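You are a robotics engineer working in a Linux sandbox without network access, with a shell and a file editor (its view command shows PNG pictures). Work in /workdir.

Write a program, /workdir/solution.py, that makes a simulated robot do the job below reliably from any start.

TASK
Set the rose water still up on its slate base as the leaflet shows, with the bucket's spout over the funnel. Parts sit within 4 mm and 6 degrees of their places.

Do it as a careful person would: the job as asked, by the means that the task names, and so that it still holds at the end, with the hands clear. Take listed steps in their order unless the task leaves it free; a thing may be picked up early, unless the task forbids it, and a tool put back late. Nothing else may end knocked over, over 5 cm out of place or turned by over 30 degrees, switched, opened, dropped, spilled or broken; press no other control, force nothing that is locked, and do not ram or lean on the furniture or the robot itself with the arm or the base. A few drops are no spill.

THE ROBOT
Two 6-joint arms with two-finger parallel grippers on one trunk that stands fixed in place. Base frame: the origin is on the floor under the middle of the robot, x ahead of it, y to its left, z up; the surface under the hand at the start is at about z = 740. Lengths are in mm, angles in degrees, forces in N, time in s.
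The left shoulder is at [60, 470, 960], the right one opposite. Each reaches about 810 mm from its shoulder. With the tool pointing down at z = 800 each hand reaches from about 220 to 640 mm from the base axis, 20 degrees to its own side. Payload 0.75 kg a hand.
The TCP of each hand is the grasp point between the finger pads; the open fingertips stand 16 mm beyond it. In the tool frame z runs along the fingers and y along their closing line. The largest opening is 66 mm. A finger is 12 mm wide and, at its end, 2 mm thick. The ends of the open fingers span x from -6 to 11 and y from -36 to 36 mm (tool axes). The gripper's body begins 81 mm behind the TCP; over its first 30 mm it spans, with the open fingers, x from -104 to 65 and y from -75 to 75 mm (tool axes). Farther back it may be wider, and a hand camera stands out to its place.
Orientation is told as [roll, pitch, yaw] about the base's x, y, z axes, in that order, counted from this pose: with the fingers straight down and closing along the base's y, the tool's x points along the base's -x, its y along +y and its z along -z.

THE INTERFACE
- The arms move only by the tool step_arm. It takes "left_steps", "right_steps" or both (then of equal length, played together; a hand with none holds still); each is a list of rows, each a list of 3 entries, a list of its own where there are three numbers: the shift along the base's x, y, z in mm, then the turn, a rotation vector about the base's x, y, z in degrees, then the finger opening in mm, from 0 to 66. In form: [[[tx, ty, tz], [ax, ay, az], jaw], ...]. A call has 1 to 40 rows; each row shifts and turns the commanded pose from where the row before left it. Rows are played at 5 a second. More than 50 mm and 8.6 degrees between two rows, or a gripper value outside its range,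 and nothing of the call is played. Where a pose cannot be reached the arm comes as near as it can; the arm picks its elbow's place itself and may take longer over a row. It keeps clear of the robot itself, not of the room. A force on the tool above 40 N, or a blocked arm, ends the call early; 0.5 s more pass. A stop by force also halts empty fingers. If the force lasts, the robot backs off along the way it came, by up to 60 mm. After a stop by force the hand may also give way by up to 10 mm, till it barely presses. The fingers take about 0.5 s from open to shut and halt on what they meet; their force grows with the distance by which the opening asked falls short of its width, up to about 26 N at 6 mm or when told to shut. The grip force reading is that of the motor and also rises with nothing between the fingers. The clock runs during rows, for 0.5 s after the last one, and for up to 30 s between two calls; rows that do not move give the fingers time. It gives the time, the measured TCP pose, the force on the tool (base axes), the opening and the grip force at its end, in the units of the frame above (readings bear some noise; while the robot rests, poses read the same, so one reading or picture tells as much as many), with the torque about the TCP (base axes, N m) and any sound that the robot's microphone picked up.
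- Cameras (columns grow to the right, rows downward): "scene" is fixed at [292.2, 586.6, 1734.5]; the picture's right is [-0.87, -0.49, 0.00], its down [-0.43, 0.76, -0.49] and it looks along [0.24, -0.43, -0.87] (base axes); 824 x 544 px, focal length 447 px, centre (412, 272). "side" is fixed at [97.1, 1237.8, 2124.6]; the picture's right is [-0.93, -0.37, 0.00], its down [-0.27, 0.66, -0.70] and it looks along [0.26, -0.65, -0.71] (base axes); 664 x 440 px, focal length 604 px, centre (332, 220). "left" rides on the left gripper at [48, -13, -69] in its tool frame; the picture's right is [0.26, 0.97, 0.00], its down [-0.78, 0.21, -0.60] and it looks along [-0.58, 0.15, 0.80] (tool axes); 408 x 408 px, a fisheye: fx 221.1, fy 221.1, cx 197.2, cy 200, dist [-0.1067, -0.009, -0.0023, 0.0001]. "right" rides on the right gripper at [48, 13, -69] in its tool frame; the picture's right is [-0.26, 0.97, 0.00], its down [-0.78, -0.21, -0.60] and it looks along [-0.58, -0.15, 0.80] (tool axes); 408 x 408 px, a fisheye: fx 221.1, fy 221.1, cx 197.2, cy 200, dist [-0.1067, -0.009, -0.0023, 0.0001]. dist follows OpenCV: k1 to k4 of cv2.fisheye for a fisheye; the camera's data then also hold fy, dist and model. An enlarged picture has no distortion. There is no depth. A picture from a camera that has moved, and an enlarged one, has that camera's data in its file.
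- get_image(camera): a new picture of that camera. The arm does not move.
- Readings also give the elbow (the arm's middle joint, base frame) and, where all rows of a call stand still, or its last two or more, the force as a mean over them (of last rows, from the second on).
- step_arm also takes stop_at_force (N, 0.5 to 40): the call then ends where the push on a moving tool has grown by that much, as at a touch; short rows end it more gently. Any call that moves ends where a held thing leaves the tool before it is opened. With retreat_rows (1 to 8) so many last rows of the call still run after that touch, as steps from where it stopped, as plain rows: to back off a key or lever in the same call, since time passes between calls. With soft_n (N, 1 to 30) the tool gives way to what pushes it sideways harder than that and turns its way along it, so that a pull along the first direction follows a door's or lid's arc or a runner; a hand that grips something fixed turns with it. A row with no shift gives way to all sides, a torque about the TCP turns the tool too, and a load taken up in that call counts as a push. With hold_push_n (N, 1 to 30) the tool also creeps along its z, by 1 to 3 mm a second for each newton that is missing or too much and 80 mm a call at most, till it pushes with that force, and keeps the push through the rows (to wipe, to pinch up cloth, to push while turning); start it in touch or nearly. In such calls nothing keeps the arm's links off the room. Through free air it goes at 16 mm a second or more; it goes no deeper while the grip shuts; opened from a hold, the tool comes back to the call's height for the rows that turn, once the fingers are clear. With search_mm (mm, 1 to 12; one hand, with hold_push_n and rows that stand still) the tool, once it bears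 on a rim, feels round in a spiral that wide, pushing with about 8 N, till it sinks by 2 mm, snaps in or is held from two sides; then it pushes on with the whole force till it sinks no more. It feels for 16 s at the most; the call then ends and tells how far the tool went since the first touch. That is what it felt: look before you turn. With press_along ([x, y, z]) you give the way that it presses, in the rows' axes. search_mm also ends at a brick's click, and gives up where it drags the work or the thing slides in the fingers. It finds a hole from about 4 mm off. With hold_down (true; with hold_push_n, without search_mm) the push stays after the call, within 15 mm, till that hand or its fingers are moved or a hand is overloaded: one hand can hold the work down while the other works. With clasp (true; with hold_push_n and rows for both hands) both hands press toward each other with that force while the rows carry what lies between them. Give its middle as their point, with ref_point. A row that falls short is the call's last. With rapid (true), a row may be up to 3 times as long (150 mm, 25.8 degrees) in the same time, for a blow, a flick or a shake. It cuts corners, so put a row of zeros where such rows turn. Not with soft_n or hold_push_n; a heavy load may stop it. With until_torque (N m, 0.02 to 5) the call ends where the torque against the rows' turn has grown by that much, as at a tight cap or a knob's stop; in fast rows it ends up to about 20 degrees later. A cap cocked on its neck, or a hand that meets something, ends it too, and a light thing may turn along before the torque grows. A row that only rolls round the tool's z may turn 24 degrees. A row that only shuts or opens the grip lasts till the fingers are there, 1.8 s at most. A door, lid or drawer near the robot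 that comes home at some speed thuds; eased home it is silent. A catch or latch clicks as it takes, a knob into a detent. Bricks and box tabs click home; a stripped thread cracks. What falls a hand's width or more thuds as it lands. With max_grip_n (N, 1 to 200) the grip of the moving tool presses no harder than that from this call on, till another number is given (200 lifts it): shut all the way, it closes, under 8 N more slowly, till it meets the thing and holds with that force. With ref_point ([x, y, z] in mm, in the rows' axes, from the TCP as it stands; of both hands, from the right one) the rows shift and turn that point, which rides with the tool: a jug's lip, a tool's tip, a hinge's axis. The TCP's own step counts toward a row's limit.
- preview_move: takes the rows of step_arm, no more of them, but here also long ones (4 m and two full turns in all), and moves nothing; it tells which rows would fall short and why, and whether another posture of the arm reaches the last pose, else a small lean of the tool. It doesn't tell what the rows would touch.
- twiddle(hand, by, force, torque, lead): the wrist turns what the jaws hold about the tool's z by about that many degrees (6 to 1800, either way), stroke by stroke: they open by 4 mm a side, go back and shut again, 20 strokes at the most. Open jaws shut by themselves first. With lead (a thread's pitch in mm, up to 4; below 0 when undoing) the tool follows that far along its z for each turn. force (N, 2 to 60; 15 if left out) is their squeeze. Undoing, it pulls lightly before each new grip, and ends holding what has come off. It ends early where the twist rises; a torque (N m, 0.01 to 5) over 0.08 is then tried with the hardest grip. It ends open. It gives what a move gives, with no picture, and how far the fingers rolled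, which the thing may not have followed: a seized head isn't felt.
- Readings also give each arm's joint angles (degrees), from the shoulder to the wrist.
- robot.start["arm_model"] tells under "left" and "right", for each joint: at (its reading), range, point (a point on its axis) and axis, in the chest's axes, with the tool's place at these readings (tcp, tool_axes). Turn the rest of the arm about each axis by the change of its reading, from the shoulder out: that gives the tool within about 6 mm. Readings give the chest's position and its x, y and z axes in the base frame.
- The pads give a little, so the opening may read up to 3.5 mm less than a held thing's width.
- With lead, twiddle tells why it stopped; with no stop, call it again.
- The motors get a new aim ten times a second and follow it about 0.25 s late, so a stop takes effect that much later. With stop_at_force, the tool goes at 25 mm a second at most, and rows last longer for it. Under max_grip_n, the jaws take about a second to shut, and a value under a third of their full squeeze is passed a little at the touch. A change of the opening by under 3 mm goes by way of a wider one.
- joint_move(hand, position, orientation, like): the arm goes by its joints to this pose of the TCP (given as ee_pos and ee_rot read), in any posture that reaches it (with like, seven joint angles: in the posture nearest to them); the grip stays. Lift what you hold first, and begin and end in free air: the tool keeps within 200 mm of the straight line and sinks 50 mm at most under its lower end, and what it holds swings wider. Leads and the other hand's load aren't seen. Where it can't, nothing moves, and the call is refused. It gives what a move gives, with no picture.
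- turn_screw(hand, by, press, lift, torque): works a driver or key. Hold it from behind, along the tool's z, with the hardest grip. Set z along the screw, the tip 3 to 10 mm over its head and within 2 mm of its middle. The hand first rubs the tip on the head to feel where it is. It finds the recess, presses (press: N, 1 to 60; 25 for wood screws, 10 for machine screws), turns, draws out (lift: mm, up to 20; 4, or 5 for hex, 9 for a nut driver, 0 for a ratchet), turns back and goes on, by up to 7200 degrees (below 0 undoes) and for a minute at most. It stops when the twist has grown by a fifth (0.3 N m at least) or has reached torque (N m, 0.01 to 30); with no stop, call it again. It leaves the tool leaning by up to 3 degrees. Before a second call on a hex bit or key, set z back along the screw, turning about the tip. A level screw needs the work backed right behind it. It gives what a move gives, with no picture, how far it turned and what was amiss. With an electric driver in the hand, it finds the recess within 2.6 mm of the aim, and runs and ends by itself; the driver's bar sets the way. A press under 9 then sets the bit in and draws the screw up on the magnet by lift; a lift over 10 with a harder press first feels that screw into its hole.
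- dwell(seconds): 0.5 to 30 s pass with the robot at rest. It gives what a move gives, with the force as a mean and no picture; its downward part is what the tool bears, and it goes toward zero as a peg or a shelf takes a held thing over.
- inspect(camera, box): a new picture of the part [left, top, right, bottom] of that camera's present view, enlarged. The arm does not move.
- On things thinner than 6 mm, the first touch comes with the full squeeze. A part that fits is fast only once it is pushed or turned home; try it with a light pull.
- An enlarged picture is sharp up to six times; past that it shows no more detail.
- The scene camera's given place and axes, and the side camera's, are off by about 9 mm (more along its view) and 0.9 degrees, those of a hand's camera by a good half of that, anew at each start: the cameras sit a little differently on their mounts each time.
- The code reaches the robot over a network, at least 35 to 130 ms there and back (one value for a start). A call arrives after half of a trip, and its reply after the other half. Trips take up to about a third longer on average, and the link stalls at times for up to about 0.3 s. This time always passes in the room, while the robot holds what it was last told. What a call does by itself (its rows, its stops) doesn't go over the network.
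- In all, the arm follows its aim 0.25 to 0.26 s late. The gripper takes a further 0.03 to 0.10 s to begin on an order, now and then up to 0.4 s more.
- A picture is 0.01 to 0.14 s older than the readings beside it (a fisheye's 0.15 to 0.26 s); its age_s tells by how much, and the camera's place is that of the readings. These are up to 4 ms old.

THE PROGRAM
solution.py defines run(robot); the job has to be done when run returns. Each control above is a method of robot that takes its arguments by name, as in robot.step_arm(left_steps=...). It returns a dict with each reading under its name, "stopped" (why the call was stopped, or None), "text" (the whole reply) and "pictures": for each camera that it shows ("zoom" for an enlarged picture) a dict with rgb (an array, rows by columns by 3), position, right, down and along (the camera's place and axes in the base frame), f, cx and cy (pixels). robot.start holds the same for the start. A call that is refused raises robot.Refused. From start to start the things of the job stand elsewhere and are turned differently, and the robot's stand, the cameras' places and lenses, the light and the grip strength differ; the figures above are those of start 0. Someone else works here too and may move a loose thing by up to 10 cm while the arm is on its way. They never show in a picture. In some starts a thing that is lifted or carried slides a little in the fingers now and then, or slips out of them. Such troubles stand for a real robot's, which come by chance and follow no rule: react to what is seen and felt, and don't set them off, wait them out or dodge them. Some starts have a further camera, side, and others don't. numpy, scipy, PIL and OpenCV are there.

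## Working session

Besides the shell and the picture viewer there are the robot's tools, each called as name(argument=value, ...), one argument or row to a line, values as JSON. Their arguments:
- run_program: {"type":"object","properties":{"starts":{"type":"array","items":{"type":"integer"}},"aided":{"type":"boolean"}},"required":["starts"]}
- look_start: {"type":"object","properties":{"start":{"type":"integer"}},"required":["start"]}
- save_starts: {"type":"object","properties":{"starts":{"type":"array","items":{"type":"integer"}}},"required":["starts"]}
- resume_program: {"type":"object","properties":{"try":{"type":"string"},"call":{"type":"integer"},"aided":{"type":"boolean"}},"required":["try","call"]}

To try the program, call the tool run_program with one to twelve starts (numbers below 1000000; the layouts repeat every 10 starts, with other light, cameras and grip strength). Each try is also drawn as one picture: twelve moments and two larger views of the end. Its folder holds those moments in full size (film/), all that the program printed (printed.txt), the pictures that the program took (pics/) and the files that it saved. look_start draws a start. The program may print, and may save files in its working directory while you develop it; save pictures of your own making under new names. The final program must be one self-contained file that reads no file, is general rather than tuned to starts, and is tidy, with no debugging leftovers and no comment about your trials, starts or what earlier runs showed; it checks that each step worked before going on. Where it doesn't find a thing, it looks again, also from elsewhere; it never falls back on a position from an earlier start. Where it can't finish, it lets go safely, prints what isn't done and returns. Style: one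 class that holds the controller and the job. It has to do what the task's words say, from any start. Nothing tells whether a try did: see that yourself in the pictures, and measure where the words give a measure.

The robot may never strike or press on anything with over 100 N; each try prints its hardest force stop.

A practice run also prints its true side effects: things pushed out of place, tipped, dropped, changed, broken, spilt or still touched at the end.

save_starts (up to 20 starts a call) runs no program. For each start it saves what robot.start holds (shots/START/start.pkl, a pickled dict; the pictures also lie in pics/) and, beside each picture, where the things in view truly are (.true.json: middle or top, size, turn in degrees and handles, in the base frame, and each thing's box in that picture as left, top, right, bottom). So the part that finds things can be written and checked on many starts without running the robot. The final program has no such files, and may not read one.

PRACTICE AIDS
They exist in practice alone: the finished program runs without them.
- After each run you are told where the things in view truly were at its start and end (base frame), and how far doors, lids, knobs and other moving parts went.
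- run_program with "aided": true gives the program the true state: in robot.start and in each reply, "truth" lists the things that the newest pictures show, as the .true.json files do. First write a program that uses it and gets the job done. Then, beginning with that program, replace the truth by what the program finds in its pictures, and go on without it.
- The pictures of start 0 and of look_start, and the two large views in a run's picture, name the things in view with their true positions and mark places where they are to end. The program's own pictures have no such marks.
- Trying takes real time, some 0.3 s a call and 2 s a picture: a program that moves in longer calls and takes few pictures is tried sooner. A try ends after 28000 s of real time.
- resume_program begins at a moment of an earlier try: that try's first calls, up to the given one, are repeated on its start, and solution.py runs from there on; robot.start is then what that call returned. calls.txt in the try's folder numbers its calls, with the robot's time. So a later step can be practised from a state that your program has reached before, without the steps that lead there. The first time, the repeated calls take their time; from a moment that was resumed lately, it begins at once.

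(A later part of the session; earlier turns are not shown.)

```bash
cd /workdir; cat src/c_estimate.py src/d_vision.py
```

```text
# ------------------------------------------------------------------ estimation
# Cameras, arms and things are frames in one tree. One Kalman filter holds the errors of them all.

class Filter:
    def __init__(self):
        self.members, self.covariance = [], np.zeros((0, 0))

    def enrol(self, member, covariance):
        """Takes in a member with `absorb`; gives its slice of the state."""
        first = len(self.covariance)
        self.covariance = block_diag(self.covariance, covariance)
        self.members.append(member)
        return slice(first, len(self.covariance))

    def surprise(self, jacobian, miss, noise):
        return miss @ np.linalg.solve(jacobian @ self.covariance @ jacobian.T + noise, miss)

    def update(self, measure):
        """Takes in a measurement; `measure` gives its jacobian, miss and noise at the present estimate."""
        moved = np.zeros(len(self.covariance))
        for _ in range(2):
            jacobian, miss, noise = measure()
            shared = self.covariance @ jacobian.T
            gain = shared @ np.linalg.inv(jacobian @ shared + noise)
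            step = gain @ (miss + jacobian @ moved) - moved
            moved += step
            for member in self.members:
                member.absorb(step[member.slot])
        shrunk = self.covariance - gain @ shared.T
        self.covariance = (shrunk + shrunk.T) / 2

    def redefine(self, slot, rows, noise):
        """From now on the errors in the slot are `rows` times the present state, plus noise."""
        self.covariance[slot] = rows @ self.covariance
        self.covariance[:, slot] = self.covariance @ rows.T
        self.covariance[slot, slot] += noise


class Node:
    """A frame with an uncertain pose in its parent; its error is a twist in its own axes."""

    def __init__(self, belief, parent, local, covariance):
        self.belief, self.parent, self.local = belief, parent, local
        self.slot = belief.enrol(self, covariance)

    @property
    def pose(self):
        return self.parent.pose @ self.local if self.parent else self.local

    def absorb(self, error):
        self.local = self.local @ frame(turn(error[3:]), error[:3])

    def inherited(self, pivot):
        return self.parent.jacobian(pivot) if self.parent else np.zeros((6, len(self.belief.covariance)))

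    def own(self, pivot):
        pose = self.pose
        return lever(pivot - pose[:3, 3]) @ both(pose[:3, :3])

    def jacobian(self, pivot):
        """How the filter's errors move this frame, as a twist in base axes about the pivot."""
        rows = self.inherited(pivot)
        rows[:, self.slot] = self.own(pivot)
        return rows


class Thing(Node):
    def __init__(self, belief, kind):
        super().__init__(belief, None, np.eye(4), np.eye(6))
        self.kind, self.name, self.shape = kind, kind.name, kind.shape
        self.known, self.seated, self.turn_seen, self.failed = False, False, False, []

    @property
    def centre(self):
        return apply(self.pose, self.shape.centre)

    def put(self, pose, covariance, beside=None, parent=None):
        """Believes the thing at the pose, with the errors of the node `beside` and more of its own."""
        self.parent, self.known, self.turn_seen = parent, True, False
        self.local = inverse(parent.pose) @ pose if parent else pose
        centre = self.centre
        rows, back = self.inherited(centre), np.linalg.inv(self.own(centre))
        rows = (beside.jacobian(centre) if beside else 0) - rows
        self.belief.redefine(self.slot, back @ rows, back @ covariance @ back.T)

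    def hand_to(self, parent, covariance):
        """Leaves the thing where it is and lets it ride with another parent, or with none."""
        pose, centre = self.pose, self.centre
        rows, back = self.jacobian(centre), np.linalg.inv(self.own(centre))
        self.parent, self.local = parent, inverse(parent.pose) @ pose if parent else pose
        self.belief.redefine(self.slot, back @ (rows - self.inherited(centre)), back @ covariance @ back.T)

    def loosen(self, covariance):
        self.hand_to(self.parent, covariance)


# ------------------------------------------------------------------------ arms
# Joints: waist, shoulder, elbow, forearm roll, wrist pitch, wrist roll, in radians.

DOWN = np.diag([-1.0, 1, -1])
UPPER_ARM, FOREARM, HAND = np.array([60.0, 0, 300]), 300.0, 199.7
LOWEST = np.array([-120, -60, 20, -168, 6, -170]) * DEG
HIGHEST = np.array([120, 70.5, 165, 168, 120, 170]) * DEG
MIDDLE = np.array([0, 10, 90, 0, 60, 0]) * DEG
OPEN, FINGER_BALLS, ARM_BALLS = 66.0, 54, 11


def links(joints):
    """Elbows, wrists and tool poses for rows of joint angles, in the shoulder's frame."""
    upper = about("ZY", joints[:, :2])
    fore = about("ZY", np.c_[joints[:, 0], joints[:, 1] + joints[:, 2]])
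    hand = fore @ about("ZYZ", joints[:, 3:])
    elbow = upper @ UPPER_ARM
    wrist = elbow + FOREARM * fore[:, :, 2]
    return elbow, wrist, frames(hand, wrist + HAND * hand[:, :, 2])


def joints_for(tools):
    """Joint angles with elbow and wrist bent forward; out of reach, the elbow reads below its range."""
    wrist = tools[:, :3, 3] - HAND * tools[:, :3, 2]
    waist, out, upper = np.arctan2(wrist[:, 1], wrist[:, 0]), norm(wrist[:, :2]), norm(UPPER_ARM)
    bend = np.arccos(np.clip((norm(wrist) ** 2 - upper ** 2 - FOREARM ** 2) / (2 * upper * FOREARM), -1, 1))
    lean = np.arctan2(out, wrist[:, 2]) - np.arctan2(FOREARM * np.sin(bend), upper + FOREARM * np.cos(bend))
    crook = np.arctan2(UPPER_ARM[0], UPPER_ARM[2])
    w = about("ZY", np.c_[waist, lean + bend]).transpose(0, 2, 1) @ tools[:, :3, :3]
    return np.c_[waist, lean - crook, bend + crook, np.arctan2(w[:, 1, 2], w[:, 0, 2]),
                 np.arccos(np.clip(w[:, 2, 2], -1, 1)), np.arctan2(w[:, 2, 1], -w[:, 2, 0])]


def in_range(joints, margin=0.0):
    return np.all((joints > LOWEST + margin) & (joints < HIGHEST - margin), axis=-1)


@lru_cache(8)
def finger_shape(opening):
    gap = opening / 2 - .17
    cuts = ((16, -1.54, 8.3, 0, 1.5), (-30, -18.96, 17.29, 4.82, 22.05), (-62, -32, 30, 6, 24))
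    loops = np.array([[(a, gap + c, z), (b, gap + c, z), (b, gap + d, z), (a, gap + d, z)] for z, a, b, c, d in cuts])
    return Shape([Block(loops[k:k + 2] * [1, side, 1]) for k in (0, 1) for side in (1, -1)])


@lru_cache(16)
def hand_balls(opening, side):
    """Balls (x, y, z, radius) in the tool's frame: FINGER_BALLS over the fingers, then those over the rest."""
    cuts = ((14.8, -2, 8.6, 1.2, 1.2), (10, -4, 9.6, 2.4, 1.9), (4, -6, 10.8, 4.2, 2.9), (-4, -9, 12.2, 6.4, 4.3),
            (-14, -13, 14.2, 9.2, 6), (-26, -17.5, 16.6, 12.6, 8.2), (-41, -23, 22, 14.5, 9.5),
            (-57, -29, 30, 16, 11), (-70, -22, 22, 17, 12))
    fingers = [(x, sign * (opening / 2 + y), z, r) for z, low, high, y, r in cuts
               for x in np.linspace(low + r, high - r, 3) for sign in (1, -1)]
    rail = [(x, y, -90, 20) for x in (-9, 9) for y in range(-60, 61, 20)]
    housing = [(-80, y, -121, 32) for y in (-16, 16)] + [(-45, 0, -128, 22)]
    lens = [(55, -15 * side, -84, 17), (32, -10 * side, -88, 12)]
    return np.array(fingers + rail + housing + lens + [(0, 0, -122, 38), (0, 0, -152, 42), (0, 0, -190, 48)])


class Arm(Node):
    """One arm: what its motors read and were told, and where that truly puts its hand."""

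    def __init__(self, belief, name, reply):
        self.name, self.side = name, 1 if name == "left" else -1
        self.shoulder = shift((60, 470 * self.side, 960))
        self.faults = np.zeros((3, 6))
        sizes = np.r_[1.2, 1.2, 1.2, 2.2, 2.2, 2.2, np.full(6, .4), 0, .7, .7, 0, .7, 0] * DEG
        super().__init__(belief, Node(belief, None, self.shoulder, spread(6, .5)), np.eye(4), np.diag(sizes ** 2))
        self.tool = Node(belief, self, np.eye(4), self.wander)
        picture = reply["pictures"][name]
        self.camera = Node(belief, self.tool, inverse(self.read_pose(reply)) @ camera_pose(picture), spread(4.5, .4))
        self.joints = self.aim = joints_for((inverse(self.shoulder) @ self.read_pose(reply))[None])[0]
        self.bias, self.adrift = np.zeros(6), True
        self.jaw = self.opening = OPEN
        self.held = self.grip = self.origin = None
        self.read(reply)

    wander = spread(.6, .13)

    def read_pose(self, reply):
        rotation = Rotation.from_euler("xyz", reply[self.name + "_ee_rot"], degrees=True).as_matrix()
        return frame(rotation @ DOWN, reply[self.name + "_ee_pos"])

    def read(self, reply):
        """Takes new readings. The small errors that no term explains change as the hand moves."""
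        before, now = links(self.joints[None])[2][0], inverse(self.shoulder) @ self.read_pose(reply)
        self.joints, self.opening = joints_for(now[None])[0], reply[self.name + "_grip_width"]
        if reply[self.name + "_joint angles"][5] < 0:
            self.joints[3:] = self.joints[3:] * [1, -1, 1] - np.pi * np.sign(self.joints[3:]) * [1, 0, 1]
        gone = twist_between(before, now, before[:3, 3])
        kept = np.exp(-norm(gone[:3]) / 300 - norm(gone[3:]) / (40 * DEG) - .015)
        self.absorb(np.zeros(18))
        slot, local = self.tool.slot, self.tool.local
        self.tool.local = frame(turn(kept * turn_vector(local[:3, :3])), kept * local[:3, 3])
        self.belief.redefine(slot, kept * np.eye(len(self.belief.covariance))[slot], (1 - kept ** 2) * self.wander)

    @staticmethod
    def terms(joints):
        """What each joint's error is made of: a constant, its angle, and the lever of the load on it."""
        elbow, wrist, tools = links(joints)
        out = np.c_[np.cos(joints[:, 0]), np.sin(joints[:, 0]), np.zeros(len(joints))]
        levers = np.zeros_like(joints)
        for joint, point in ((1, 0), (2, elbow), (4, wrist)):
            levers[:, joint] = np.sum((tools[:, :3, 3] - point) * out, 1) / 600
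        return np.stack([np.ones_like(joints), joints - MIDDLE, levers], 1)

    def true_joints(self, joints):
        return joints + np.sum(self.terms(joints) * self.faults, 1)

    def true_links(self, joints):
        base, (elbow, wrist, tools) = self.parent.pose, links(self.true_joints(joints))
        return apply(base, elbow), apply(base, wrist), base @ tools @ self.tool.local

    def solve(self, tools):
        """The readings at which the hand truly has these poses."""
        joints = goal = joints_for(inverse(self.parent.pose) @ tools @ inverse(self.tool.local))
        for _ in range(2):
            joints = goal - np.sum(self.terms(joints) * self.faults, 1)
        return joints

    def aim_for(self, joints, way=0):
        """The aim that holds the arm's weight at a posture, and overcomes each joint's friction in its `way`."""
        elbow, wrist, tool = (link[0] for link in links(joints[None]))
        out = np.array([np.cos(joints[0]), np.sin(joints[0]), 0])
        elbow, wrist, tool = elbow @ out, wrist @ out, tool[:3, 3] @ out
        loads = np.array([1, (.25 * elbow + .55 * wrist + .2 * tool) / 500, (.7 * wrist + .3 * tool - elbow) / 350,
                          1, (tool - wrist) / 200, 1])
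        friction = np.maximum(np.abs(loads) * [.33, .86, .48, .14, .12, .25], .12)
        return joints + self.bias + (way * friction - loads * [0, 1.55, .52, 0, .22, 0]) * DEG

    def absorb(self, error):
        self.faults = self.faults + error.reshape(3, 6)
        self.local = links(self.true_joints(self.joints[None]))[2][0]

    def balls(self, joints, opening):
        """Centres for each row of joints, and radii, of balls that cover fingers, hand and arm, in that order."""
        elbow, wrist, tools = self.true_links(joints)
        hand, shoulder = hand_balls(opening, self.side), self.parent.pose[:3, 3]
        fore = [wrist + share * (elbow - wrist) for share in np.linspace(.1, 1, 7)]
        upper = [elbow + share * (shoulder - elbow) for share in (.2, .4, .6, .8)]
        centres = hand[:, :3] @ tools[:, :3, :3].transpose(0, 2, 1) + tools[:, None, :3, 3]
        return np.concatenate([centres, np.stack(fore + upper, 1)], 1), np.r_[hand[:, 3], [46] * 4, [58] * 3, [66] * 4]

    def turns(self, pivot):
        """The twist about the pivot that each joint gives the hand."""
        base, joints = self.parent.pose, self.true_joints(self.joints[None])
        elbow, wrist, tool = (link[0] for link in links(joints))
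        across, along = turn(EZ * joints[0, 0]) @ EY, unit(wrist - elbow)
        axes = np.array([EZ, across, across, along, turn(along * joints[0, 3]) @ across, tool[:3, 2]]) @ base[:3, :3].T
        points = apply(base, np.array([0 * EZ, 0 * EZ, elbow, wrist, wrist, wrist]))
        return np.c_[cross(axes, pivot - points), axes].T

    def own(self, pivot):
        return (self.turns(pivot)[:, None] * self.terms(self.joints[None])[0]).reshape(6, -1)


def camera_pose(picture):
    axes = np.array([picture["right"], picture["down"], picture["along"]], float).T
    return frame(Rotation.from_matrix(axes).as_matrix(), picture["position"])


# ---------------------------------------------------------------------- vision
# Poses in this section are in the camera's frame; twists are in its axes, about the shape's centre.

BINS = 8


class Picture:
    """An undistorted picture, the camera node that took it, and the patch of table to search in it."""

    def __init__(self, data, camera, patch=None):
        self.patch = patch
        self.camera, self.f, self.middle = camera, data["f"], np.array([data["cx"], data["cy"]])
        self.rgb = np.ascontiguousarray(data["rgb"])
        self.size = np.array(self.rgb.shape[1::-1])
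        colours = self.rgb.astype("f4")
        grey = colours.mean(2, keepdims=True)
        self.tones = cv2.GaussianBlur(np.concatenate([grey, 1.7 * (colours - grey)], 2), (0, 0), .6)
        self.made, self.explained = {}, set()

    def pixels(self, points):
        return self.f * points[..., :2] / np.maximum(points[..., 2:], 1) + self.middle

    def shows(self, points, margin=3):
        pixels = self.pixels(points)
        return np.all((pixels > margin) & (pixels < self.size - margin), -1) & (points[..., 2] > 20)

    @cached_property
    def edges(self):
        """For each of BINS directions, how clearly each pixel lies on an edge across it, from 0 to 127."""
        smooth = cv2.GaussianBlur(self.tones, (0, 0), .7)
        dx, dy = (cv2.Sobel(smooth, -1, *order, scale=1 / 8) for order in ((1, 0), (0, 1)))
        light = (smooth[..., 0] + 12) ** -2
        xx, xy, yy = (np.einsum("ijk,ijk->ij", a, b) * light for a, b in ((dx, dx), (dx, dy), (dy, dy)))
        power = xx + yy
        gain = 127 / .4 / (power + max(.015 ** 2, 9 * float(np.median(power[::4, ::4]))))
        return [(np.maximum((xx - yy) * cos + 2 * xy * sin - .6 * power, 0) * gain).astype("u1")
                for cos, sin in np.transpose(circle(BINS)).tolist()]

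    def erase(self, mask):
        """Leaves the edges under the mask out of all later searches."""
        self.edges, self.made = [edge * ~mask for edge in self.edges], {}

    def edge_maps(self, blur):
        """For each direction, stacked, how near an edge across it is, less what is usual around."""
        if blur not in self.made:
            maps = []
            for edge in self.edges:
                near = cv2.GaussianBlur(cv2.dilate(edge, np.ones((blur + 1, blur + 1))), (0, 0), .7 * blur)
                usual = cv2.blur(near, (8 * blur + 9,) * 2)
                maps.append(np.pad(cv2.addWeighted(near, 1, usual, -.7, 0, dtype=cv2.CV_8S), 1))
            self.made[blur] = np.vstack(maps)
        return self.made[blur]

    def agreement(self, x, y, normals, blur):
        """For each column of pixel places, how well edges with these normals, one to a row, are met there."""
        (height, width), maps = self.rgb.shape[:2], self.edge_maps(blur)
        bins = (np.round(np.arctan2(normals[:, 1], normals[:, 0]) / np.pi * BINS) % BINS).astype("i4")
        index = (np.clip(y, -1, height) + 1).astype("i4") * (width + 2) + (np.clip(x, -1, width) + 1).astype("i4")
        return maps.take(index + bins[:, None] * (height + 2) * (width + 2)).sum(0, "i4") / (127 * len(x))

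    def busy(self, points, radius):
        """Whether there are edges enough around each point for a thing of this radius."""
        reach = radius * self.f / np.median(points[:, 2])
        total = cv2.boxFilter((np.max(self.edges, 0) > 50).astype("f4"), -1, (int(2 * reach) + 1,) * 2, normalize=False)
        x, y = np.clip(self.pixels(points), 0, self.size - 1).astype(int).T
        return total[y, x] > 8 * reach

    def crossings(self, pixels, normals, reach):
        """Along each normal, the offsets at which an edge crosses it squarely, and how clear each is."""
        offsets = np.arange(-np.ceil(reach) - 1, np.ceil(reach) + 1.1, .5)
        line, along = pixels[:, None] + offsets[:, None] * normals[:, None] - .5, normals[:, None, ::-1] * [1, -1]
        strips = [cv2.remap(self.tones, (line + side * along).astype("f4"), None, cv2.INTER_LINEAR,
                            borderMode=cv2.BORDER_REPLICATE) for side in (-1.5, 0, 1.5)]
        mean = sum(strips) / 3
        slope, skewed = norm(mean[:, 2:] - mean[:, :-2]), norm(strips[2] - strips[0])[:, 2:-2] / 3
        before, here, after = slope[:, :-2], slope[:, 1:-1], slope[:, 2:]
        between = np.clip(.25 * (after - before) / (2 * here - after - before + 1e-6), -.3, .3)
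        contrast = here / (mean[:, 2:-2, 0] + 12)
        clear = (here >= after) & (here > before)
        clear = clear * contrast ** 2 / (contrast ** 2 + .035 ** 2) * np.exp(-.5 * (skewed / (.35 * here + .3)) ** 2)
        best = np.argsort(-clear, 1)[:, :6]
        return np.take_along_axis(offsets[2:-2] + between, best, 1), np.take_along_axis(clear, best, 1)

    def colour_miss(self, shape, pose, hidden):
        """How far the hues at the shape's place are from its own."""
        eye, misses = inverse(pose)[:3, 3], [0.0]
        for colour, points, normals in shape.patches:
            points = points[np.sum(unit(eye - points) * normals, 1) > .25]
            points = apply(pose, points[~shape.hides(points, eye, -.3)])
            points = points[self.shows(points) & ~hidden(points)]
            if len(points) >= 8:
                seen = self.rgb[tuple(self.pixels(points).astype(int).T[::-1])] + 6.0
                hue, own = np.median(seen / seen.sum(1, keepdims=True), 0) - 1 / 3, colour - 1 / 3
                misses.append(norm(hue - own * np.clip(hue @ own / (own @ own), .75, 1.45)))
        return max(misses)


class Outline:
    """The edges that a shape at some pose draws in a picture."""

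    def __init__(self, picture, shape, pose, hidden, count):
        index, outer, share = shape.contour(inverse(pose)[:3, 3], count,
                                            hidden and (lambda points: picture.shows(apply(pose, points))))
        points, pieces = apply(pose, shape.point[index]), shape.piece[index] @ pose[:3, :3].T
        keep = ~hidden(points) if hidden and len(points) else np.ones(len(points), bool)
        self.share, self.centre = share * keep.sum() / max(len(keep), 1), apply(pose, shape.centre)
        self.points, self.outer, self.pixels = points[keep], outer[keep], picture.pixels(points[keep])
        self.normals = unit(picture.pixels(self.points + .1 * pieces[keep]) - self.pixels)[:, ::-1] * [1, -1]
        self.scale = picture.f / self.points[:, 2]

    def motion(self, directions):
        """Pixels that each edge moves along its direction for each unit of a twist."""
        depth = -np.sum(directions * self.points[:, :2], 1) / self.points[:, 2]
        pull = np.c_[directions, depth] * self.scale[:, None]
        return np.c_[pull, cross(self.points - self.centre, pull)]


class Fit:
    """A shape's pose as one picture shows it, with how sure and how good that is."""

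    def __init__(self, picture, shape, guess, covariance, hidden, pose):
        self.quality = self.share = 0.0
        pivot, stiffness = apply(guess, shape.centre), np.linalg.inv(covariance)
        for widths in ((2.5, 2.5, 2, 2, 1.5, 1.5), (1.5, 1.5, 1.2, 1, 1, 1), (1, .8, .7, .7, .7, .7)):
            outline = Outline(picture, shape, pose, hidden, 170)
            if len(outline.points) < 12:
                return
            offsets, clear = picture.crossings(outline.pixels, outline.normals, 3 * widths[0] + 4)
            rows, twist = outline.motion(outline.normals), np.zeros(6)
            gone = lever(apply(pose, shape.centre) - pivot) @ twist_between(guess, pose, pivot)
            trust = np.where(outline.outer, 1, .6) / (.3 ** 2 + (.15 * outline.scale) ** 2)
            trust *= 40 * np.sqrt(outline.share) / len(trust)
            for width in widths:
                width = np.hypot(width, .15 * outline.scale)[:, None]
                misses = offsets - (rows @ twist)[:, None]
                chances = clear * np.exp(-.5 * (misses / width) ** 2)
                met = chances.sum(1)
                weighted = rows.T * trust * met / (met + .15)
                self.information = weighted @ rows
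                self.pull = weighted @ (np.sum(chances * misses, 1) / (met + 1e-9))
                step = np.linalg.solve(self.information + stiffness, self.pull - stiffness @ (gone + twist))
                twist, self.pull = twist + step, self.pull - self.information @ step
            pose = nudge(pose, twist, outline.centre)
        misses = (offsets - (rows @ twist)[:, None]) / (1.2 * width)
        found = [np.max(clear * np.exp(-.5 * (misses - aside) ** 2), 1).mean() for aside in (0, -5, -3.5, 3.5, 5)]
        self.quality = (found[0] - np.mean(found[1:])) / (1 - np.mean(found[1:])) / shape.clarity
        self.pose, self.share, self.outline = pose, outline.share, outline


def fit_near(picture, shape, guess, covariance, hidden, tries=2):
    """The best fit of the shape among the poses that the covariance allows around the guess."""
    outline = Outline(picture, shape, guess, hidden, 60)
    poses, chance = [guess], np.random.default_rng(0)
    if len(outline.points) >= 12:
        root = np.linalg.cholesky(covariance)
        across, down = ((outline.motion(0 * outline.normals + axis) @ root).astype("f4") for axis in np.eye(2))
        sway = np.sqrt(np.mean(np.sum(across ** 2 + down ** 2, 1)) / 2)
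        if sway > 1.5:
            blur = 2 if sway < 25 else 4
            x, y = outline.pixels.T[..., None].astype("f4")
            sideways = (outline.motion(outline.normals) @ root).astype("f4")
            values, axes = np.linalg.eigh(sideways.T @ sideways / len(x))
            draws = 1.2 * chance.standard_normal((int(np.clip(12 * sway ** 2, 400, 6000)), 6), "f4")
            for stride in (4, 3, 2, 1.5, 1, 0):
                scores = picture.agreement(x + across @ draws.T, y + down @ draws.T, outline.normals, blur)
                draws, best = draws[np.argsort(.004 * np.sum(draws ** 2, 1) - scores)[:500]], []
                while len(draws) and len(best) < 12:
                    best.append(draws[0])
                    draws = draws[((draws - draws[0]) @ axes) ** 2 @ values > blur ** 2]
                jitter = axes * np.minimum(.3 * stride * blur / np.sqrt(np.abs(values) + 1e-9), .2 * stride)
                draws = np.vstack([best, np.repeat(best, 50, 0)
                                   + chance.standard_normal((50 * len(best), 6), "f4") @ jitter.T]).astype("f4")
            poses = [nudge(guess, root @ draw, outline.centre) for draw in best[:tries]] + poses * int(sway < 4)
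    return max((Fit(picture, shape, guess, covariance, hidden, pose) for pose in poses), key=lambda fit: fit.quality)


def detail_seen(picture, kind, pose, hidden):
    """How much of a thing's detail, such as a spout, is seen at a pose, less how much of it is missed."""
    back = inverse(pose)
    outline = Outline(picture, kind.detail, pose, lambda points: kind.core.hides(apply(back, points), back[:3, 3], -.3), 30)
    if len(outline.points) < 4:
        return 0
    scale = outline.scale.mean()
    width, size = np.hypot(1, .8 * scale), norm(np.ptp(outline.pixels, axis=0)) / scale / (2 * kind.detail.radius)
    offsets, clear = picture.crossings(outline.pixels, outline.normals, 2.5 * width)
    met = np.max(clear * np.exp(-.5 * (offsets / width) ** 2), 1)
    return size * outline.share * np.mean((met - .35) * ~hidden(outline.points))


def scan(picture, shape, rests, places):
    """Slides the shape over the places (x, y, z) in each rest pose; gives each place's best score and pose."""
    eye, view = picture.camera.pose[:3, 3], inverse(picture.camera.pose)
    scores, best = np.full(len(places), -1.0), np.zeros(len(places), int)
    sights = unit(places - eye)[:, :2]
    cells = np.floor((sights - sights.min(0)) / .3) @ [1, 100]
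    blur, count = (2, 30) if shape.radius < 100 else (4, 50)
    for cell in np.unique(cells):
        group = np.flatnonzero(cells == cell)
        middle = places[group].mean(0)
        steps = (places[group] - middle) @ view[:3, :3].T
        steps = np.c_[steps[:, :2] * picture.f + steps[:, 2:] * picture.middle, steps[:, 2]].T.astype("f4", "C")
        for number, rest in enumerate(rests):
            if unit(eye - middle) @ rest[:3, :3] @ shape.front < .22 * norm(shape.front):
                continue
            outline = Outline(picture, shape, view @ shift(middle) @ rest, None, count)
            points = (np.c_[outline.pixels, np.ones(len(outline.pixels))] * outline.points[:, 2:]).T.astype("f4")
            for first in range(0, len(group), 2000):
                x, y, z = steps[:, None, first:first + 2000] + points[..., None]
                score, some = picture.agreement(x / z, y / z, outline.normals, blur), group[first:first + 2000]
                better = score > scores[some]
                scores[some[better]], best[some[better]] = score[better], number
    return scores, best
```

```bash
cd /workdir; cat src/e_scene.py
```

```text
# ----------------------------------------------------------------------- scene

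AREA = np.array([(260, -700), (880, 700)])
GOOD_FIT, GOOD_FIND, GOOD_HUE = .33, .5, .085


def grid_of(xs, ys, z):
    return np.stack(np.meshgrid(xs, ys, [z]), -1).reshape(-1, 3).astype(float)


def on_table(places, margin):
    return np.all((places[:, :2] > AREA[0] + margin) & (places[:, :2] < AREA[1]), 1)


def behind_balls(eye, covers, points):
    """Which points the balls that cover some arms hide from the eye."""
    centres, radii = np.concatenate([c[0] for c, _ in covers]) - eye, .9 * np.concatenate([r for _, r in covers])
    along = unit(points - eye) @ centres.T
    return np.any((np.sum(centres ** 2, 1) - along ** 2 < radii ** 2) & (along > 0)
                  & (along < norm(points - eye)[:, None]), 1)


class Scene:
    """All that is believed about cameras, arms and things, and how pictures change it."""

    def __init__(self, start):
        self.belief, self.lenses = Filter(), start["pictures"]
        self.arms = [Arm(self.belief, name, start) for name in ("left", "right")]
        self.fixed = [name for name in ("scene", "side") if name in self.lenses]
        self.cameras = {name: Node(self.belief, None, camera_pose(self.lenses[name]), spread((8, 8, 14), 1))
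                        for name in self.fixed}
        self.cameras.update({arm.name: arm.camera for arm in self.arms})
        self.things = {kind.name: Thing(self.belief, kind) for kind in list_kinds()}
        self.parts = [thing for thing in self.things.values() if thing.kind.on]

    def known(self, but=()):
        return [thing for thing in self.things.values() if thing.known and thing not in but]

    def other(self, arm):
        return self.arms[arm is self.arms[0]]

    def supports(self, thing):
        return [self.things[name] for name in thing.kind.on]

    def ground(self, points):
        """The height of the table, board or slate under each point."""
        heights = np.full(len(points), TABLE)
        for thing in self.known(self.parts):
            slab, (x, y, _) = thing.shape.solids[0], apply(inverse(thing.pose), points).T
            heights[slab.distance(x, y, np.ones_like(x)) < 0] = TABLE + slab.grid[..., 2].max()
        return heights

    def sockets(self, thing):
        """Where the feet of a thing belong."""
        return np.array([apply(self.things[name].pose, np.array(point)) for name, point in thing.kind.on.items()])

    def seat(self, thing):
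        """Where a thing belongs: upright, and along the slate or from one of its sockets to the other."""
        sockets = self.sockets(thing)
        x, y, _ = sockets[1] - sockets[0] if len(sockets) > 1 else self.things["slate"].pose[:3, 0]
        return frame(turn(EZ * np.arctan2(y, x)), sockets.mean(0))

    @staticmethod
    def offset(thing, goal):
        """How far the feet of a thing are beside and above the goal, and by what angle it is turned from it."""
        kind, pose = thing.kind, thing.pose
        goal = max(goal @ kind.turns, key=lambda turned: turned[:3, 0] @ pose[:3, 0])
        miss = apply(pose, kind.feet) - apply(goal, kind.feet)
        angles = angle_between(pose[:3, :3].T, goal[:3, :3].T)
        return norm(miss[:, :2]).max(), miss[:, 2].max(), angles.max() if kind.keyed else angles[2]

    def is_home(self, thing):
        aside, height, lean = self.offset(thing, self.seat(thing))
        return aside < 3 and -5 < height < 3.5 and lean < 4.5 * DEG

    def doubt(self, thing, node, point):
        """The standard error of a point of a thing as seen from another frame, in its worst direction."""
        rows = (thing.jacobian(point) - node.jacobian(point))[:3]
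        return np.sqrt(np.linalg.eigvalsh(rows @ self.belief.covariance @ rows.T)[-1])

    def note_resting(self, thing):
        """Takes in that a loose thing touches the flat under it, and stands upright if it nearly does."""
        def touching():
            points = apply(thing.pose, thing.shape.point[::3])
            gaps = points[:, 2] - self.ground(points)
            return thing.jacobian(points[np.argmin(gaps)])[2:3], -gaps.min(keepdims=True), np.array([[.8 ** 2]])

        def standing():
            return thing.jacobian(thing.centre)[3:5], cross(thing.pose[:3, 2], EZ)[:2], np.eye(2) * (.8 * DEG) ** 2

        if thing.kind.broad and norm(standing()[1]) < 6 * DEG and self.belief.surprise(*standing()) < 12:
            self.belief.update(standing)
        if abs(touching()[1][0]) < 4.5:
            self.belief.update(touching)

    def note_pinched(self, thing, arm):
        """Takes in that the fingers have shut on a thing: they hold it midway, square to their closing line."""
        def measure():
            site, tool = thing.pose @ arm.grip.site, arm.tool.pose
            closing, rows = tool[:3, 1], thing.jacobian(site[:3, 3]) - arm.tool.jacobian(site[:3, 3])
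            return (np.array([closing @ rows[:3], cross(site[:3, 2], closing) @ rows[3:]]),
                    -np.array([site[:3, 3] - tool[:3, 3], site[:3, 2]]) @ closing, np.diag([.5, 1.5 * DEG]) ** 2)
        axes = both(arm.tool.pose[:3, :3])
        thing.hand_to(arm.tool, axes @ spread((1.5, 5, 1.5), 5) @ axes.T)
        self.belief.update(measure)

    def note_seated(self, thing):
        """Takes in that a thing stands upright in its socket."""
        support = self.supports(thing)[0]

        def measure():
            socket, pose = self.sockets(thing)[0], thing.pose
            foot, own = apply(pose, thing.kind.feet), thing.jacobian(socket)
            return (np.vstack([(own - support.jacobian(socket))[:3], own[3:5]]),
                    np.r_[socket - foot[np.argmin(norm(foot - socket))], cross(pose[:3, 2], EZ)[:2]],
                    spread((.8, .8, .5), .5)[:5, :5])
        thing.hand_to(support, spread(.01, .01))
        self.belief.update(measure)
        thing.seated = True

    def window(self, name, points, margin):
        """The part of a camera's picture that shows the points with a margin in mm, or None."""
        lens, points = self.lenses[name], apply(inverse(self.cameras[name].pose), points)
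        size, middle = np.array(lens["rgb"].shape[1::-1]), np.array([lens["cx"], lens["cy"]])
        scale, widest = 1 / np.maximum(points[:, 2], 1), np.inf
        if lens.get("model") == "fisheye":
            angles = np.r_[angle_between(points, EZ).clip(0, 70 * DEG), 60 * DEG]
            radii = angles * np.polyval(np.r_[lens["dist"][::-1], 1], angles ** 2)
            scale, widest = radii[:-1] / (norm(points[:, :2]) + 1e-9), radii[-1] * lens["f"]
        pixels = lens["f"] * points[:, :2] * scale[:, None]
        keep = np.all((pixels > -middle) & (pixels < size - middle), 1) & (norm(pixels) < .95 * widest) & (points[:, 2] > 20)
        if not keep.any():
            return None
        pixels, pad = pixels[keep], margin * lens["f"] / norm(points[keep])[:, None]
        low, high = (pixels - pad).min(0), (pixels + pad).max(0)
        half = np.clip(high - low, size / 6, size) / 2
        corners = np.clip((low + high) / 2, half - middle, size - middle - half) + np.outer([-1, 1], half)
        farthest = np.abs(corners).max(0)
        farthest *= min(1, widest / norm(farthest))
        corners = np.clip(corners, -farthest, farthest) + middle
        return corners.round().astype(int).ravel().tolist() if np.all(corners[1] - corners[0] > 20) else None

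    def in_sight(self, name, thing):
        """The points of a thing that nothing else hides from a camera."""
        camera, points = self.cameras[name], apply(thing.pose, thing.kind.skin)
        return points[~self.screen(camera.pose[:3, 3], [thing], self.carrier(camera))(points)]

    def carrier(self, camera):
        return next((arm for arm in self.arms if arm.camera is camera), None)

    def screen(self, eye, but=(), behind=None, arms=None):
        """A test for which points are hidden from an eye, which may ride `behind` the fingers of an arm."""
        bodies = [(thing.shape, inverse(thing.pose), -.3 if thing.parent is None else .3) for thing in self.known(but)]
        if behind:
            bodies.append((finger_shape(round(behind.opening)), inverse(behind.tool.pose), 1))
        covers = [arm.balls(arm.joints[None], round(arm.opening)) for arm in arms or self.arms if arm is not behind]

        def hidden(points):
            rays, found = unit(points - eye), behind_balls(eye, covers, points)
            for shape, into, margin in bodies:
                middle = shape.centre - apply(into, eye)
                if np.any(norm(cross(rays @ into[:3, :3].T, middle)) < shape.radius):
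                    found[~found] = shape.hides(apply(into, points[~found]), apply(into, eye), margin)
            return found
        return hidden

    def screen_of(self, picture, thing):
        """The same for a picture, with points in its camera's frame."""
        pose = picture.camera.pose
        hidden = self.screen(pose[:3, 3], [thing], self.carrier(picture.camera))
        return lambda points: hidden(apply(pose, points))

    def relative(self, node, shape, camera):
        """A node's pose in a camera's frame, and how the filter's errors move it there."""
        view, pivot = inverse(camera.pose), apply(node.pose, shape.centre)
        return view @ node.pose, both(view[:3, :3]) @ (node.jacobian(pivot) - camera.jacobian(pivot))

    def measurement(self, node, shape, camera, fit, floor):
        """The fit as the filter takes it in; `floor` is what it cannot know, however clear the edges."""
        values, axes = np.linalg.eigh(fit.information + 1e-6 * np.eye(6))
        root = np.sqrt(values)[:, None] * axes.T

        def measure():
            pose, jacobian = self.relative(node, shape, camera)
            twist = twist_between(pose, fit.pose, apply(pose, shape.centre))
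            return root @ jacobian, root @ twist + axes.T @ fit.pull / np.sqrt(values), np.eye(6) + root @ floor @ root.T
        return measure

    def take_in(self, thing, picture, fit):
        """Corrects the beliefs by a fit. One that they cannot explain is dropped, or if clear, the thing has moved."""
        kind, centre = thing.kind, apply(fit.pose, thing.shape.centre)
        rough = np.hypot(kind.rough, .6 * centre[2] / picture.f) * (1 + 10 * max(0, .58 - fit.quality))
        floor = spread(rough, max(1.5 * rough / kind.shape.radius / DEG, .08))
        floor[:3, :3] += np.outer(centre, centre) * (rough / kind.shape.radius) ** 2
        if not kind.fold:
            floor[3:, 3:] += 100 * np.outer(fit.pose[:3, 2], fit.pose[:3, 2])
        surprise = fit.surprise = self.belief.surprise(*self.measurement(thing, thing.shape, picture.camera, fit, floor)())
        if surprise > 25:
            if min(fit.quality + .1, fit.share) < (.7 if thing.seated or not kind.on else .55):
                return False
            thing.loosen(spread(6, 5) if kind.on else spread((10, 10, .1), (.02, .02, 3)))
        elif surprise > 9:
            floor *= (surprise / 9) ** 2
        self.belief.update(self.measurement(thing, thing.shape, picture.camera, fit, floor))
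        if kind.on and thing.parent is None:
            self.note_resting(thing)
        thing.quality = fit.quality
        return True

    def track(self, picture, thing, slack=2.0, bar=GOOD_FIT):
        """Looks for a thing about where it is believed: True if seen, False if not, None if that cannot be told."""
        guess, jacobian = self.relative(thing, thing.shape, picture.camera)
        radius = thing.shape.radius
        least, small = min(.14, 10 / radius), radius * picture.f < 18 * apply(guess, thing.shape.centre)[2]
        if small or picture.shows(apply(guess, thing.kind.skin)).mean() < least:
            return None
        leeway = 1.5 * jacobian @ self.belief.covariance @ jacobian.T + spread(slack, min(slack, 100 * slack / radius))
        fit = fit_near(picture, thing.shape, guess, leeway, self.screen_of(picture, thing))
        self.last = fit
        if fit.share > least and fit.quality > bar + .25 * max(0, .6 - fit.share) and self.take_in(thing, picture, fit):
            if thing.kind.detail:
                self.check_turn(picture, thing, fit.pose)
            return True
        return False if fit.share > .6 else None

    def check_turn(self, picture, thing, pose):
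        """Turns a thing about its axis if its detail is seen elsewhere than it is believed."""
        hidden, spins = self.screen_of(picture, thing), frames(about("Z", np.arange(0, 360, 3)[:, None] * DEG))
        if detail_seen(picture, thing.kind, pose, hidden) > .1:
            thing.turn_seen = True
        else:
            scores = [detail_seen(picture, thing.kind, turned, hidden) for turned in pose @ spins]
            if max(scores) > .16:
                thing.put(thing.pose @ spins[np.argmax(scores)], spread(2, 3), picture.camera, thing.parent)

    def find_fingers(self, picture, arm):
        """Learns from the edges of its own fingers where a hand's camera sits."""
        shape = finger_shape(round(arm.opening))
        guess, jacobian = self.relative(arm.tool, shape, arm.camera)
        back = inverse(guess)
        fit = fit_near(picture, shape, guess, jacobian @ self.belief.covariance @ jacobian.T + spread(.3, .1),
                       lambda points: apply(back, points)[:, 2] < -22, 4)
        self.last = fit
        if fit.quality > GOOD_FIT:
            self.belief.update(self.measurement(arm.tool, shape, arm.camera, fit, spread(.5, .5)))
        return fit.quality > GOOD_FIT

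    def explain(self, picture):
        """Takes the edges of all that is known out of the picture, so that searches see only the rest."""
        mask = np.zeros(picture.rgb.shape[:2], "u1")
        for thing in [thing for thing in self.known() if thing not in picture.explained]:
            pose = inverse(picture.camera.pose) @ thing.pose
            picture.explained.add(thing)
            if picture.shows(apply(pose, thing.kind.skin)).any():
                fit = Fit(picture, thing.shape, pose, spread(3, 1), lambda points: points[:, 2] < 0, pose)
                pose = fit.pose if fit.quality > GOOD_FIT else pose
                for pixel in np.clip(Outline(picture, thing.shape, pose, None, 900).pixels, -99, 9999).astype(int):
                    cv2.circle(mask, pixel.tolist(), 2, 1, -1)
                for solid in thing.shape.solids:
                    if solid.grid[..., 2].max() > (0 if thing.kind.on else 50) and not isinstance(solid, Tube):
                        corners = np.clip(picture.pixels(apply(pose, solid.grid)), -9999, 9999)
                        cv2.fillConvexPoly(mask, cv2.convexHull(corners.reshape(-1, 2).astype("i4")), 1)
        if mask.any():
            picture.erase(mask > 0)

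    def peaks(self, picture, kind, level):
        """The places in the picture's patch of table where the kind's edges are best met: (score, pose)."""
        (x, y), (deep, wide) = picture.patch
        step = 3 if kind.on else 9
        places = grid_of(np.arange(x - deep, x + deep, step), np.arange(y - wide, y + wide, step), TABLE)
        places, rests = places[on_table(places, 0 if kind.on else 60)], kind.rests(level)
        places[:, 2] = self.ground(places) if kind.on else TABLE
        middles = apply(inverse(picture.camera.pose), places + EZ * apply(rests[0], kind.core.centre)[2])
        keep = picture.shows(middles)
        if kind.on and keep.any():
            keep[keep] = picture.busy(middles[keep], kind.core.radius)
        if keep.any():
            places = places[keep]
            scores, best = scan(picture, kind.core, rests, places)
            for _ in range(4):
                peak = np.argmax(scores)
                yield scores[peak], shift(places[peak]) @ rests[best[peak]]
                scores[norm(places - places[peak]) < .4 * kind.core.radius] = -1

    def candidates(self, pictures, thing, level):
        """Fits of a thing at rest anywhere in the pictures, with what each is worth."""
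        kind, tried = thing.kind, 0
        peaks = [(*peak, picture) for picture in pictures for peak in self.peaks(picture, kind, level)]
        peaks.sort(key=lambda peak: -peak[0])
        for score, rest, picture in peaks:
            view, hidden, detail = inverse(picture.camera.pose), self.screen_of(picture, thing), 0
            if score < max(.14, .65 * peaks[0][0]) or tried > 3:
                return
            if hidden(apply(view @ shift(3 * EZ) @ rest, kind.skin[::1 + len(kind.skin) // 100])).mean() > .65:
                continue
            leeway = spread((3, 3, 5), 8) if kind.on else spread((8, 8, .2), (.05, .05, 3))
            doubt = picture.camera.jacobian(rest[:3, 3])[2:5]
            leeway[2:5, 2:5] += doubt @ self.belief.covariance @ doubt.T
            fit = fit_near(picture, kind.core, view @ rest, both(view[:3, :3]) @ leeway @ both(view[:3, :3]).T, hidden, 1)
            tried += 1
            if fit.quality > GOOD_FIT and fit.share > .45 and fit.pose[:3, 2] @ (view @ rest)[:3, 2] > np.cos(32 * DEG):
                if kind.core is not kind.shape:
                    detail, spin = best_spin(picture, kind, fit.pose)
                    rest, fit.pose = rest @ spin, fit.pose @ spin
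                miss = picture.colour_miss(kind.shape, fit.pose, hidden)
                if miss < GOOD_HUE:
                    worth = (fit.quality - .2 - miss + 2 * detail) * np.sqrt(fit.share * min(kind.shape.radius, 50))
                    yield worth, thing, picture, rest, fit

    def discover(self, pictures, things, level, bar):
        """Finds things in the pictures and gives each in turn; the clearest come first and keep others off."""
        things = [thing for thing in things if not thing.known and thing.kind.rests(level)]
        for picture in pictures if things else ():
            self.explain(picture)
        found = [one for thing in things for one in self.candidates(pictures, thing, level)]
        for _, thing, picture, rest, fit in sorted(found, key=lambda one: -one[0]):
            pose = picture.camera.pose @ fit.pose
            if thing.known or fit.quality < bar or self.clashes(thing, pose):
                continue
            fit = Fit(picture, thing.shape, fit.pose, spread(2, 2), self.screen_of(picture, thing), fit.pose)
            if fit.quality < .8 * bar or fit.share < .4:
                continue
            if thing.kind.on:
                points = apply(pose, thing.kind.skin)
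                thing.put(shift(EZ * np.max(self.ground(points) - points[:, 2])) @ pose, spread((40, 40, 5), 15))
            else:
                thing.put(rest, spread((60, 60, .2), (.04, .04, 20)))
            thing.known = self.take_in(thing, picture, fit)
            if thing.known:
                yield thing

    def clashes(self, thing, pose):
        """Whether the thing at this pose would stand in another one."""
        points = apply(pose, thing.kind.skin)
        for other in self.known([thing]):
            if thing.kind.on and other.kind.on:
                mine = np.mean(other.shape.distance(apply(inverse(other.pose), points)) < 3)
                theirs = np.mean(thing.shape.distance(apply(inverse(pose) @ other.pose, other.kind.skin)) < 3)
                if max(mine, theirs) > .3:
                    return True
            elif not thing.kind.on and not other.kind.on and norm(other.centre - apply(pose, thing.shape.centre)) < 160:
                return True
        return False


def best_spin(picture, kind, pose):
    """The turn about its own axis at which a thing's edges beyond its core are best met, and how well."""
    spins, scores = frames(about("Z", np.arange(0, 360 / kind.fold, 180 if kind.core_fold else 6)[:, None] * DEG)), []
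    for spin in spins:
        outline = Outline(picture, kind.shape, pose @ spin, None, 100)
        off = kind.core.distance(apply(inverse(pose @ spin), outline.points)) > 1
        x, y = outline.pixels[off].T[..., None]
        scores.append(off.mean() * picture.agreement(x, y, outline.normals[off], 2)[0] if off.any() else 0)
    return max(scores), spins[np.argmax(scores)]
```

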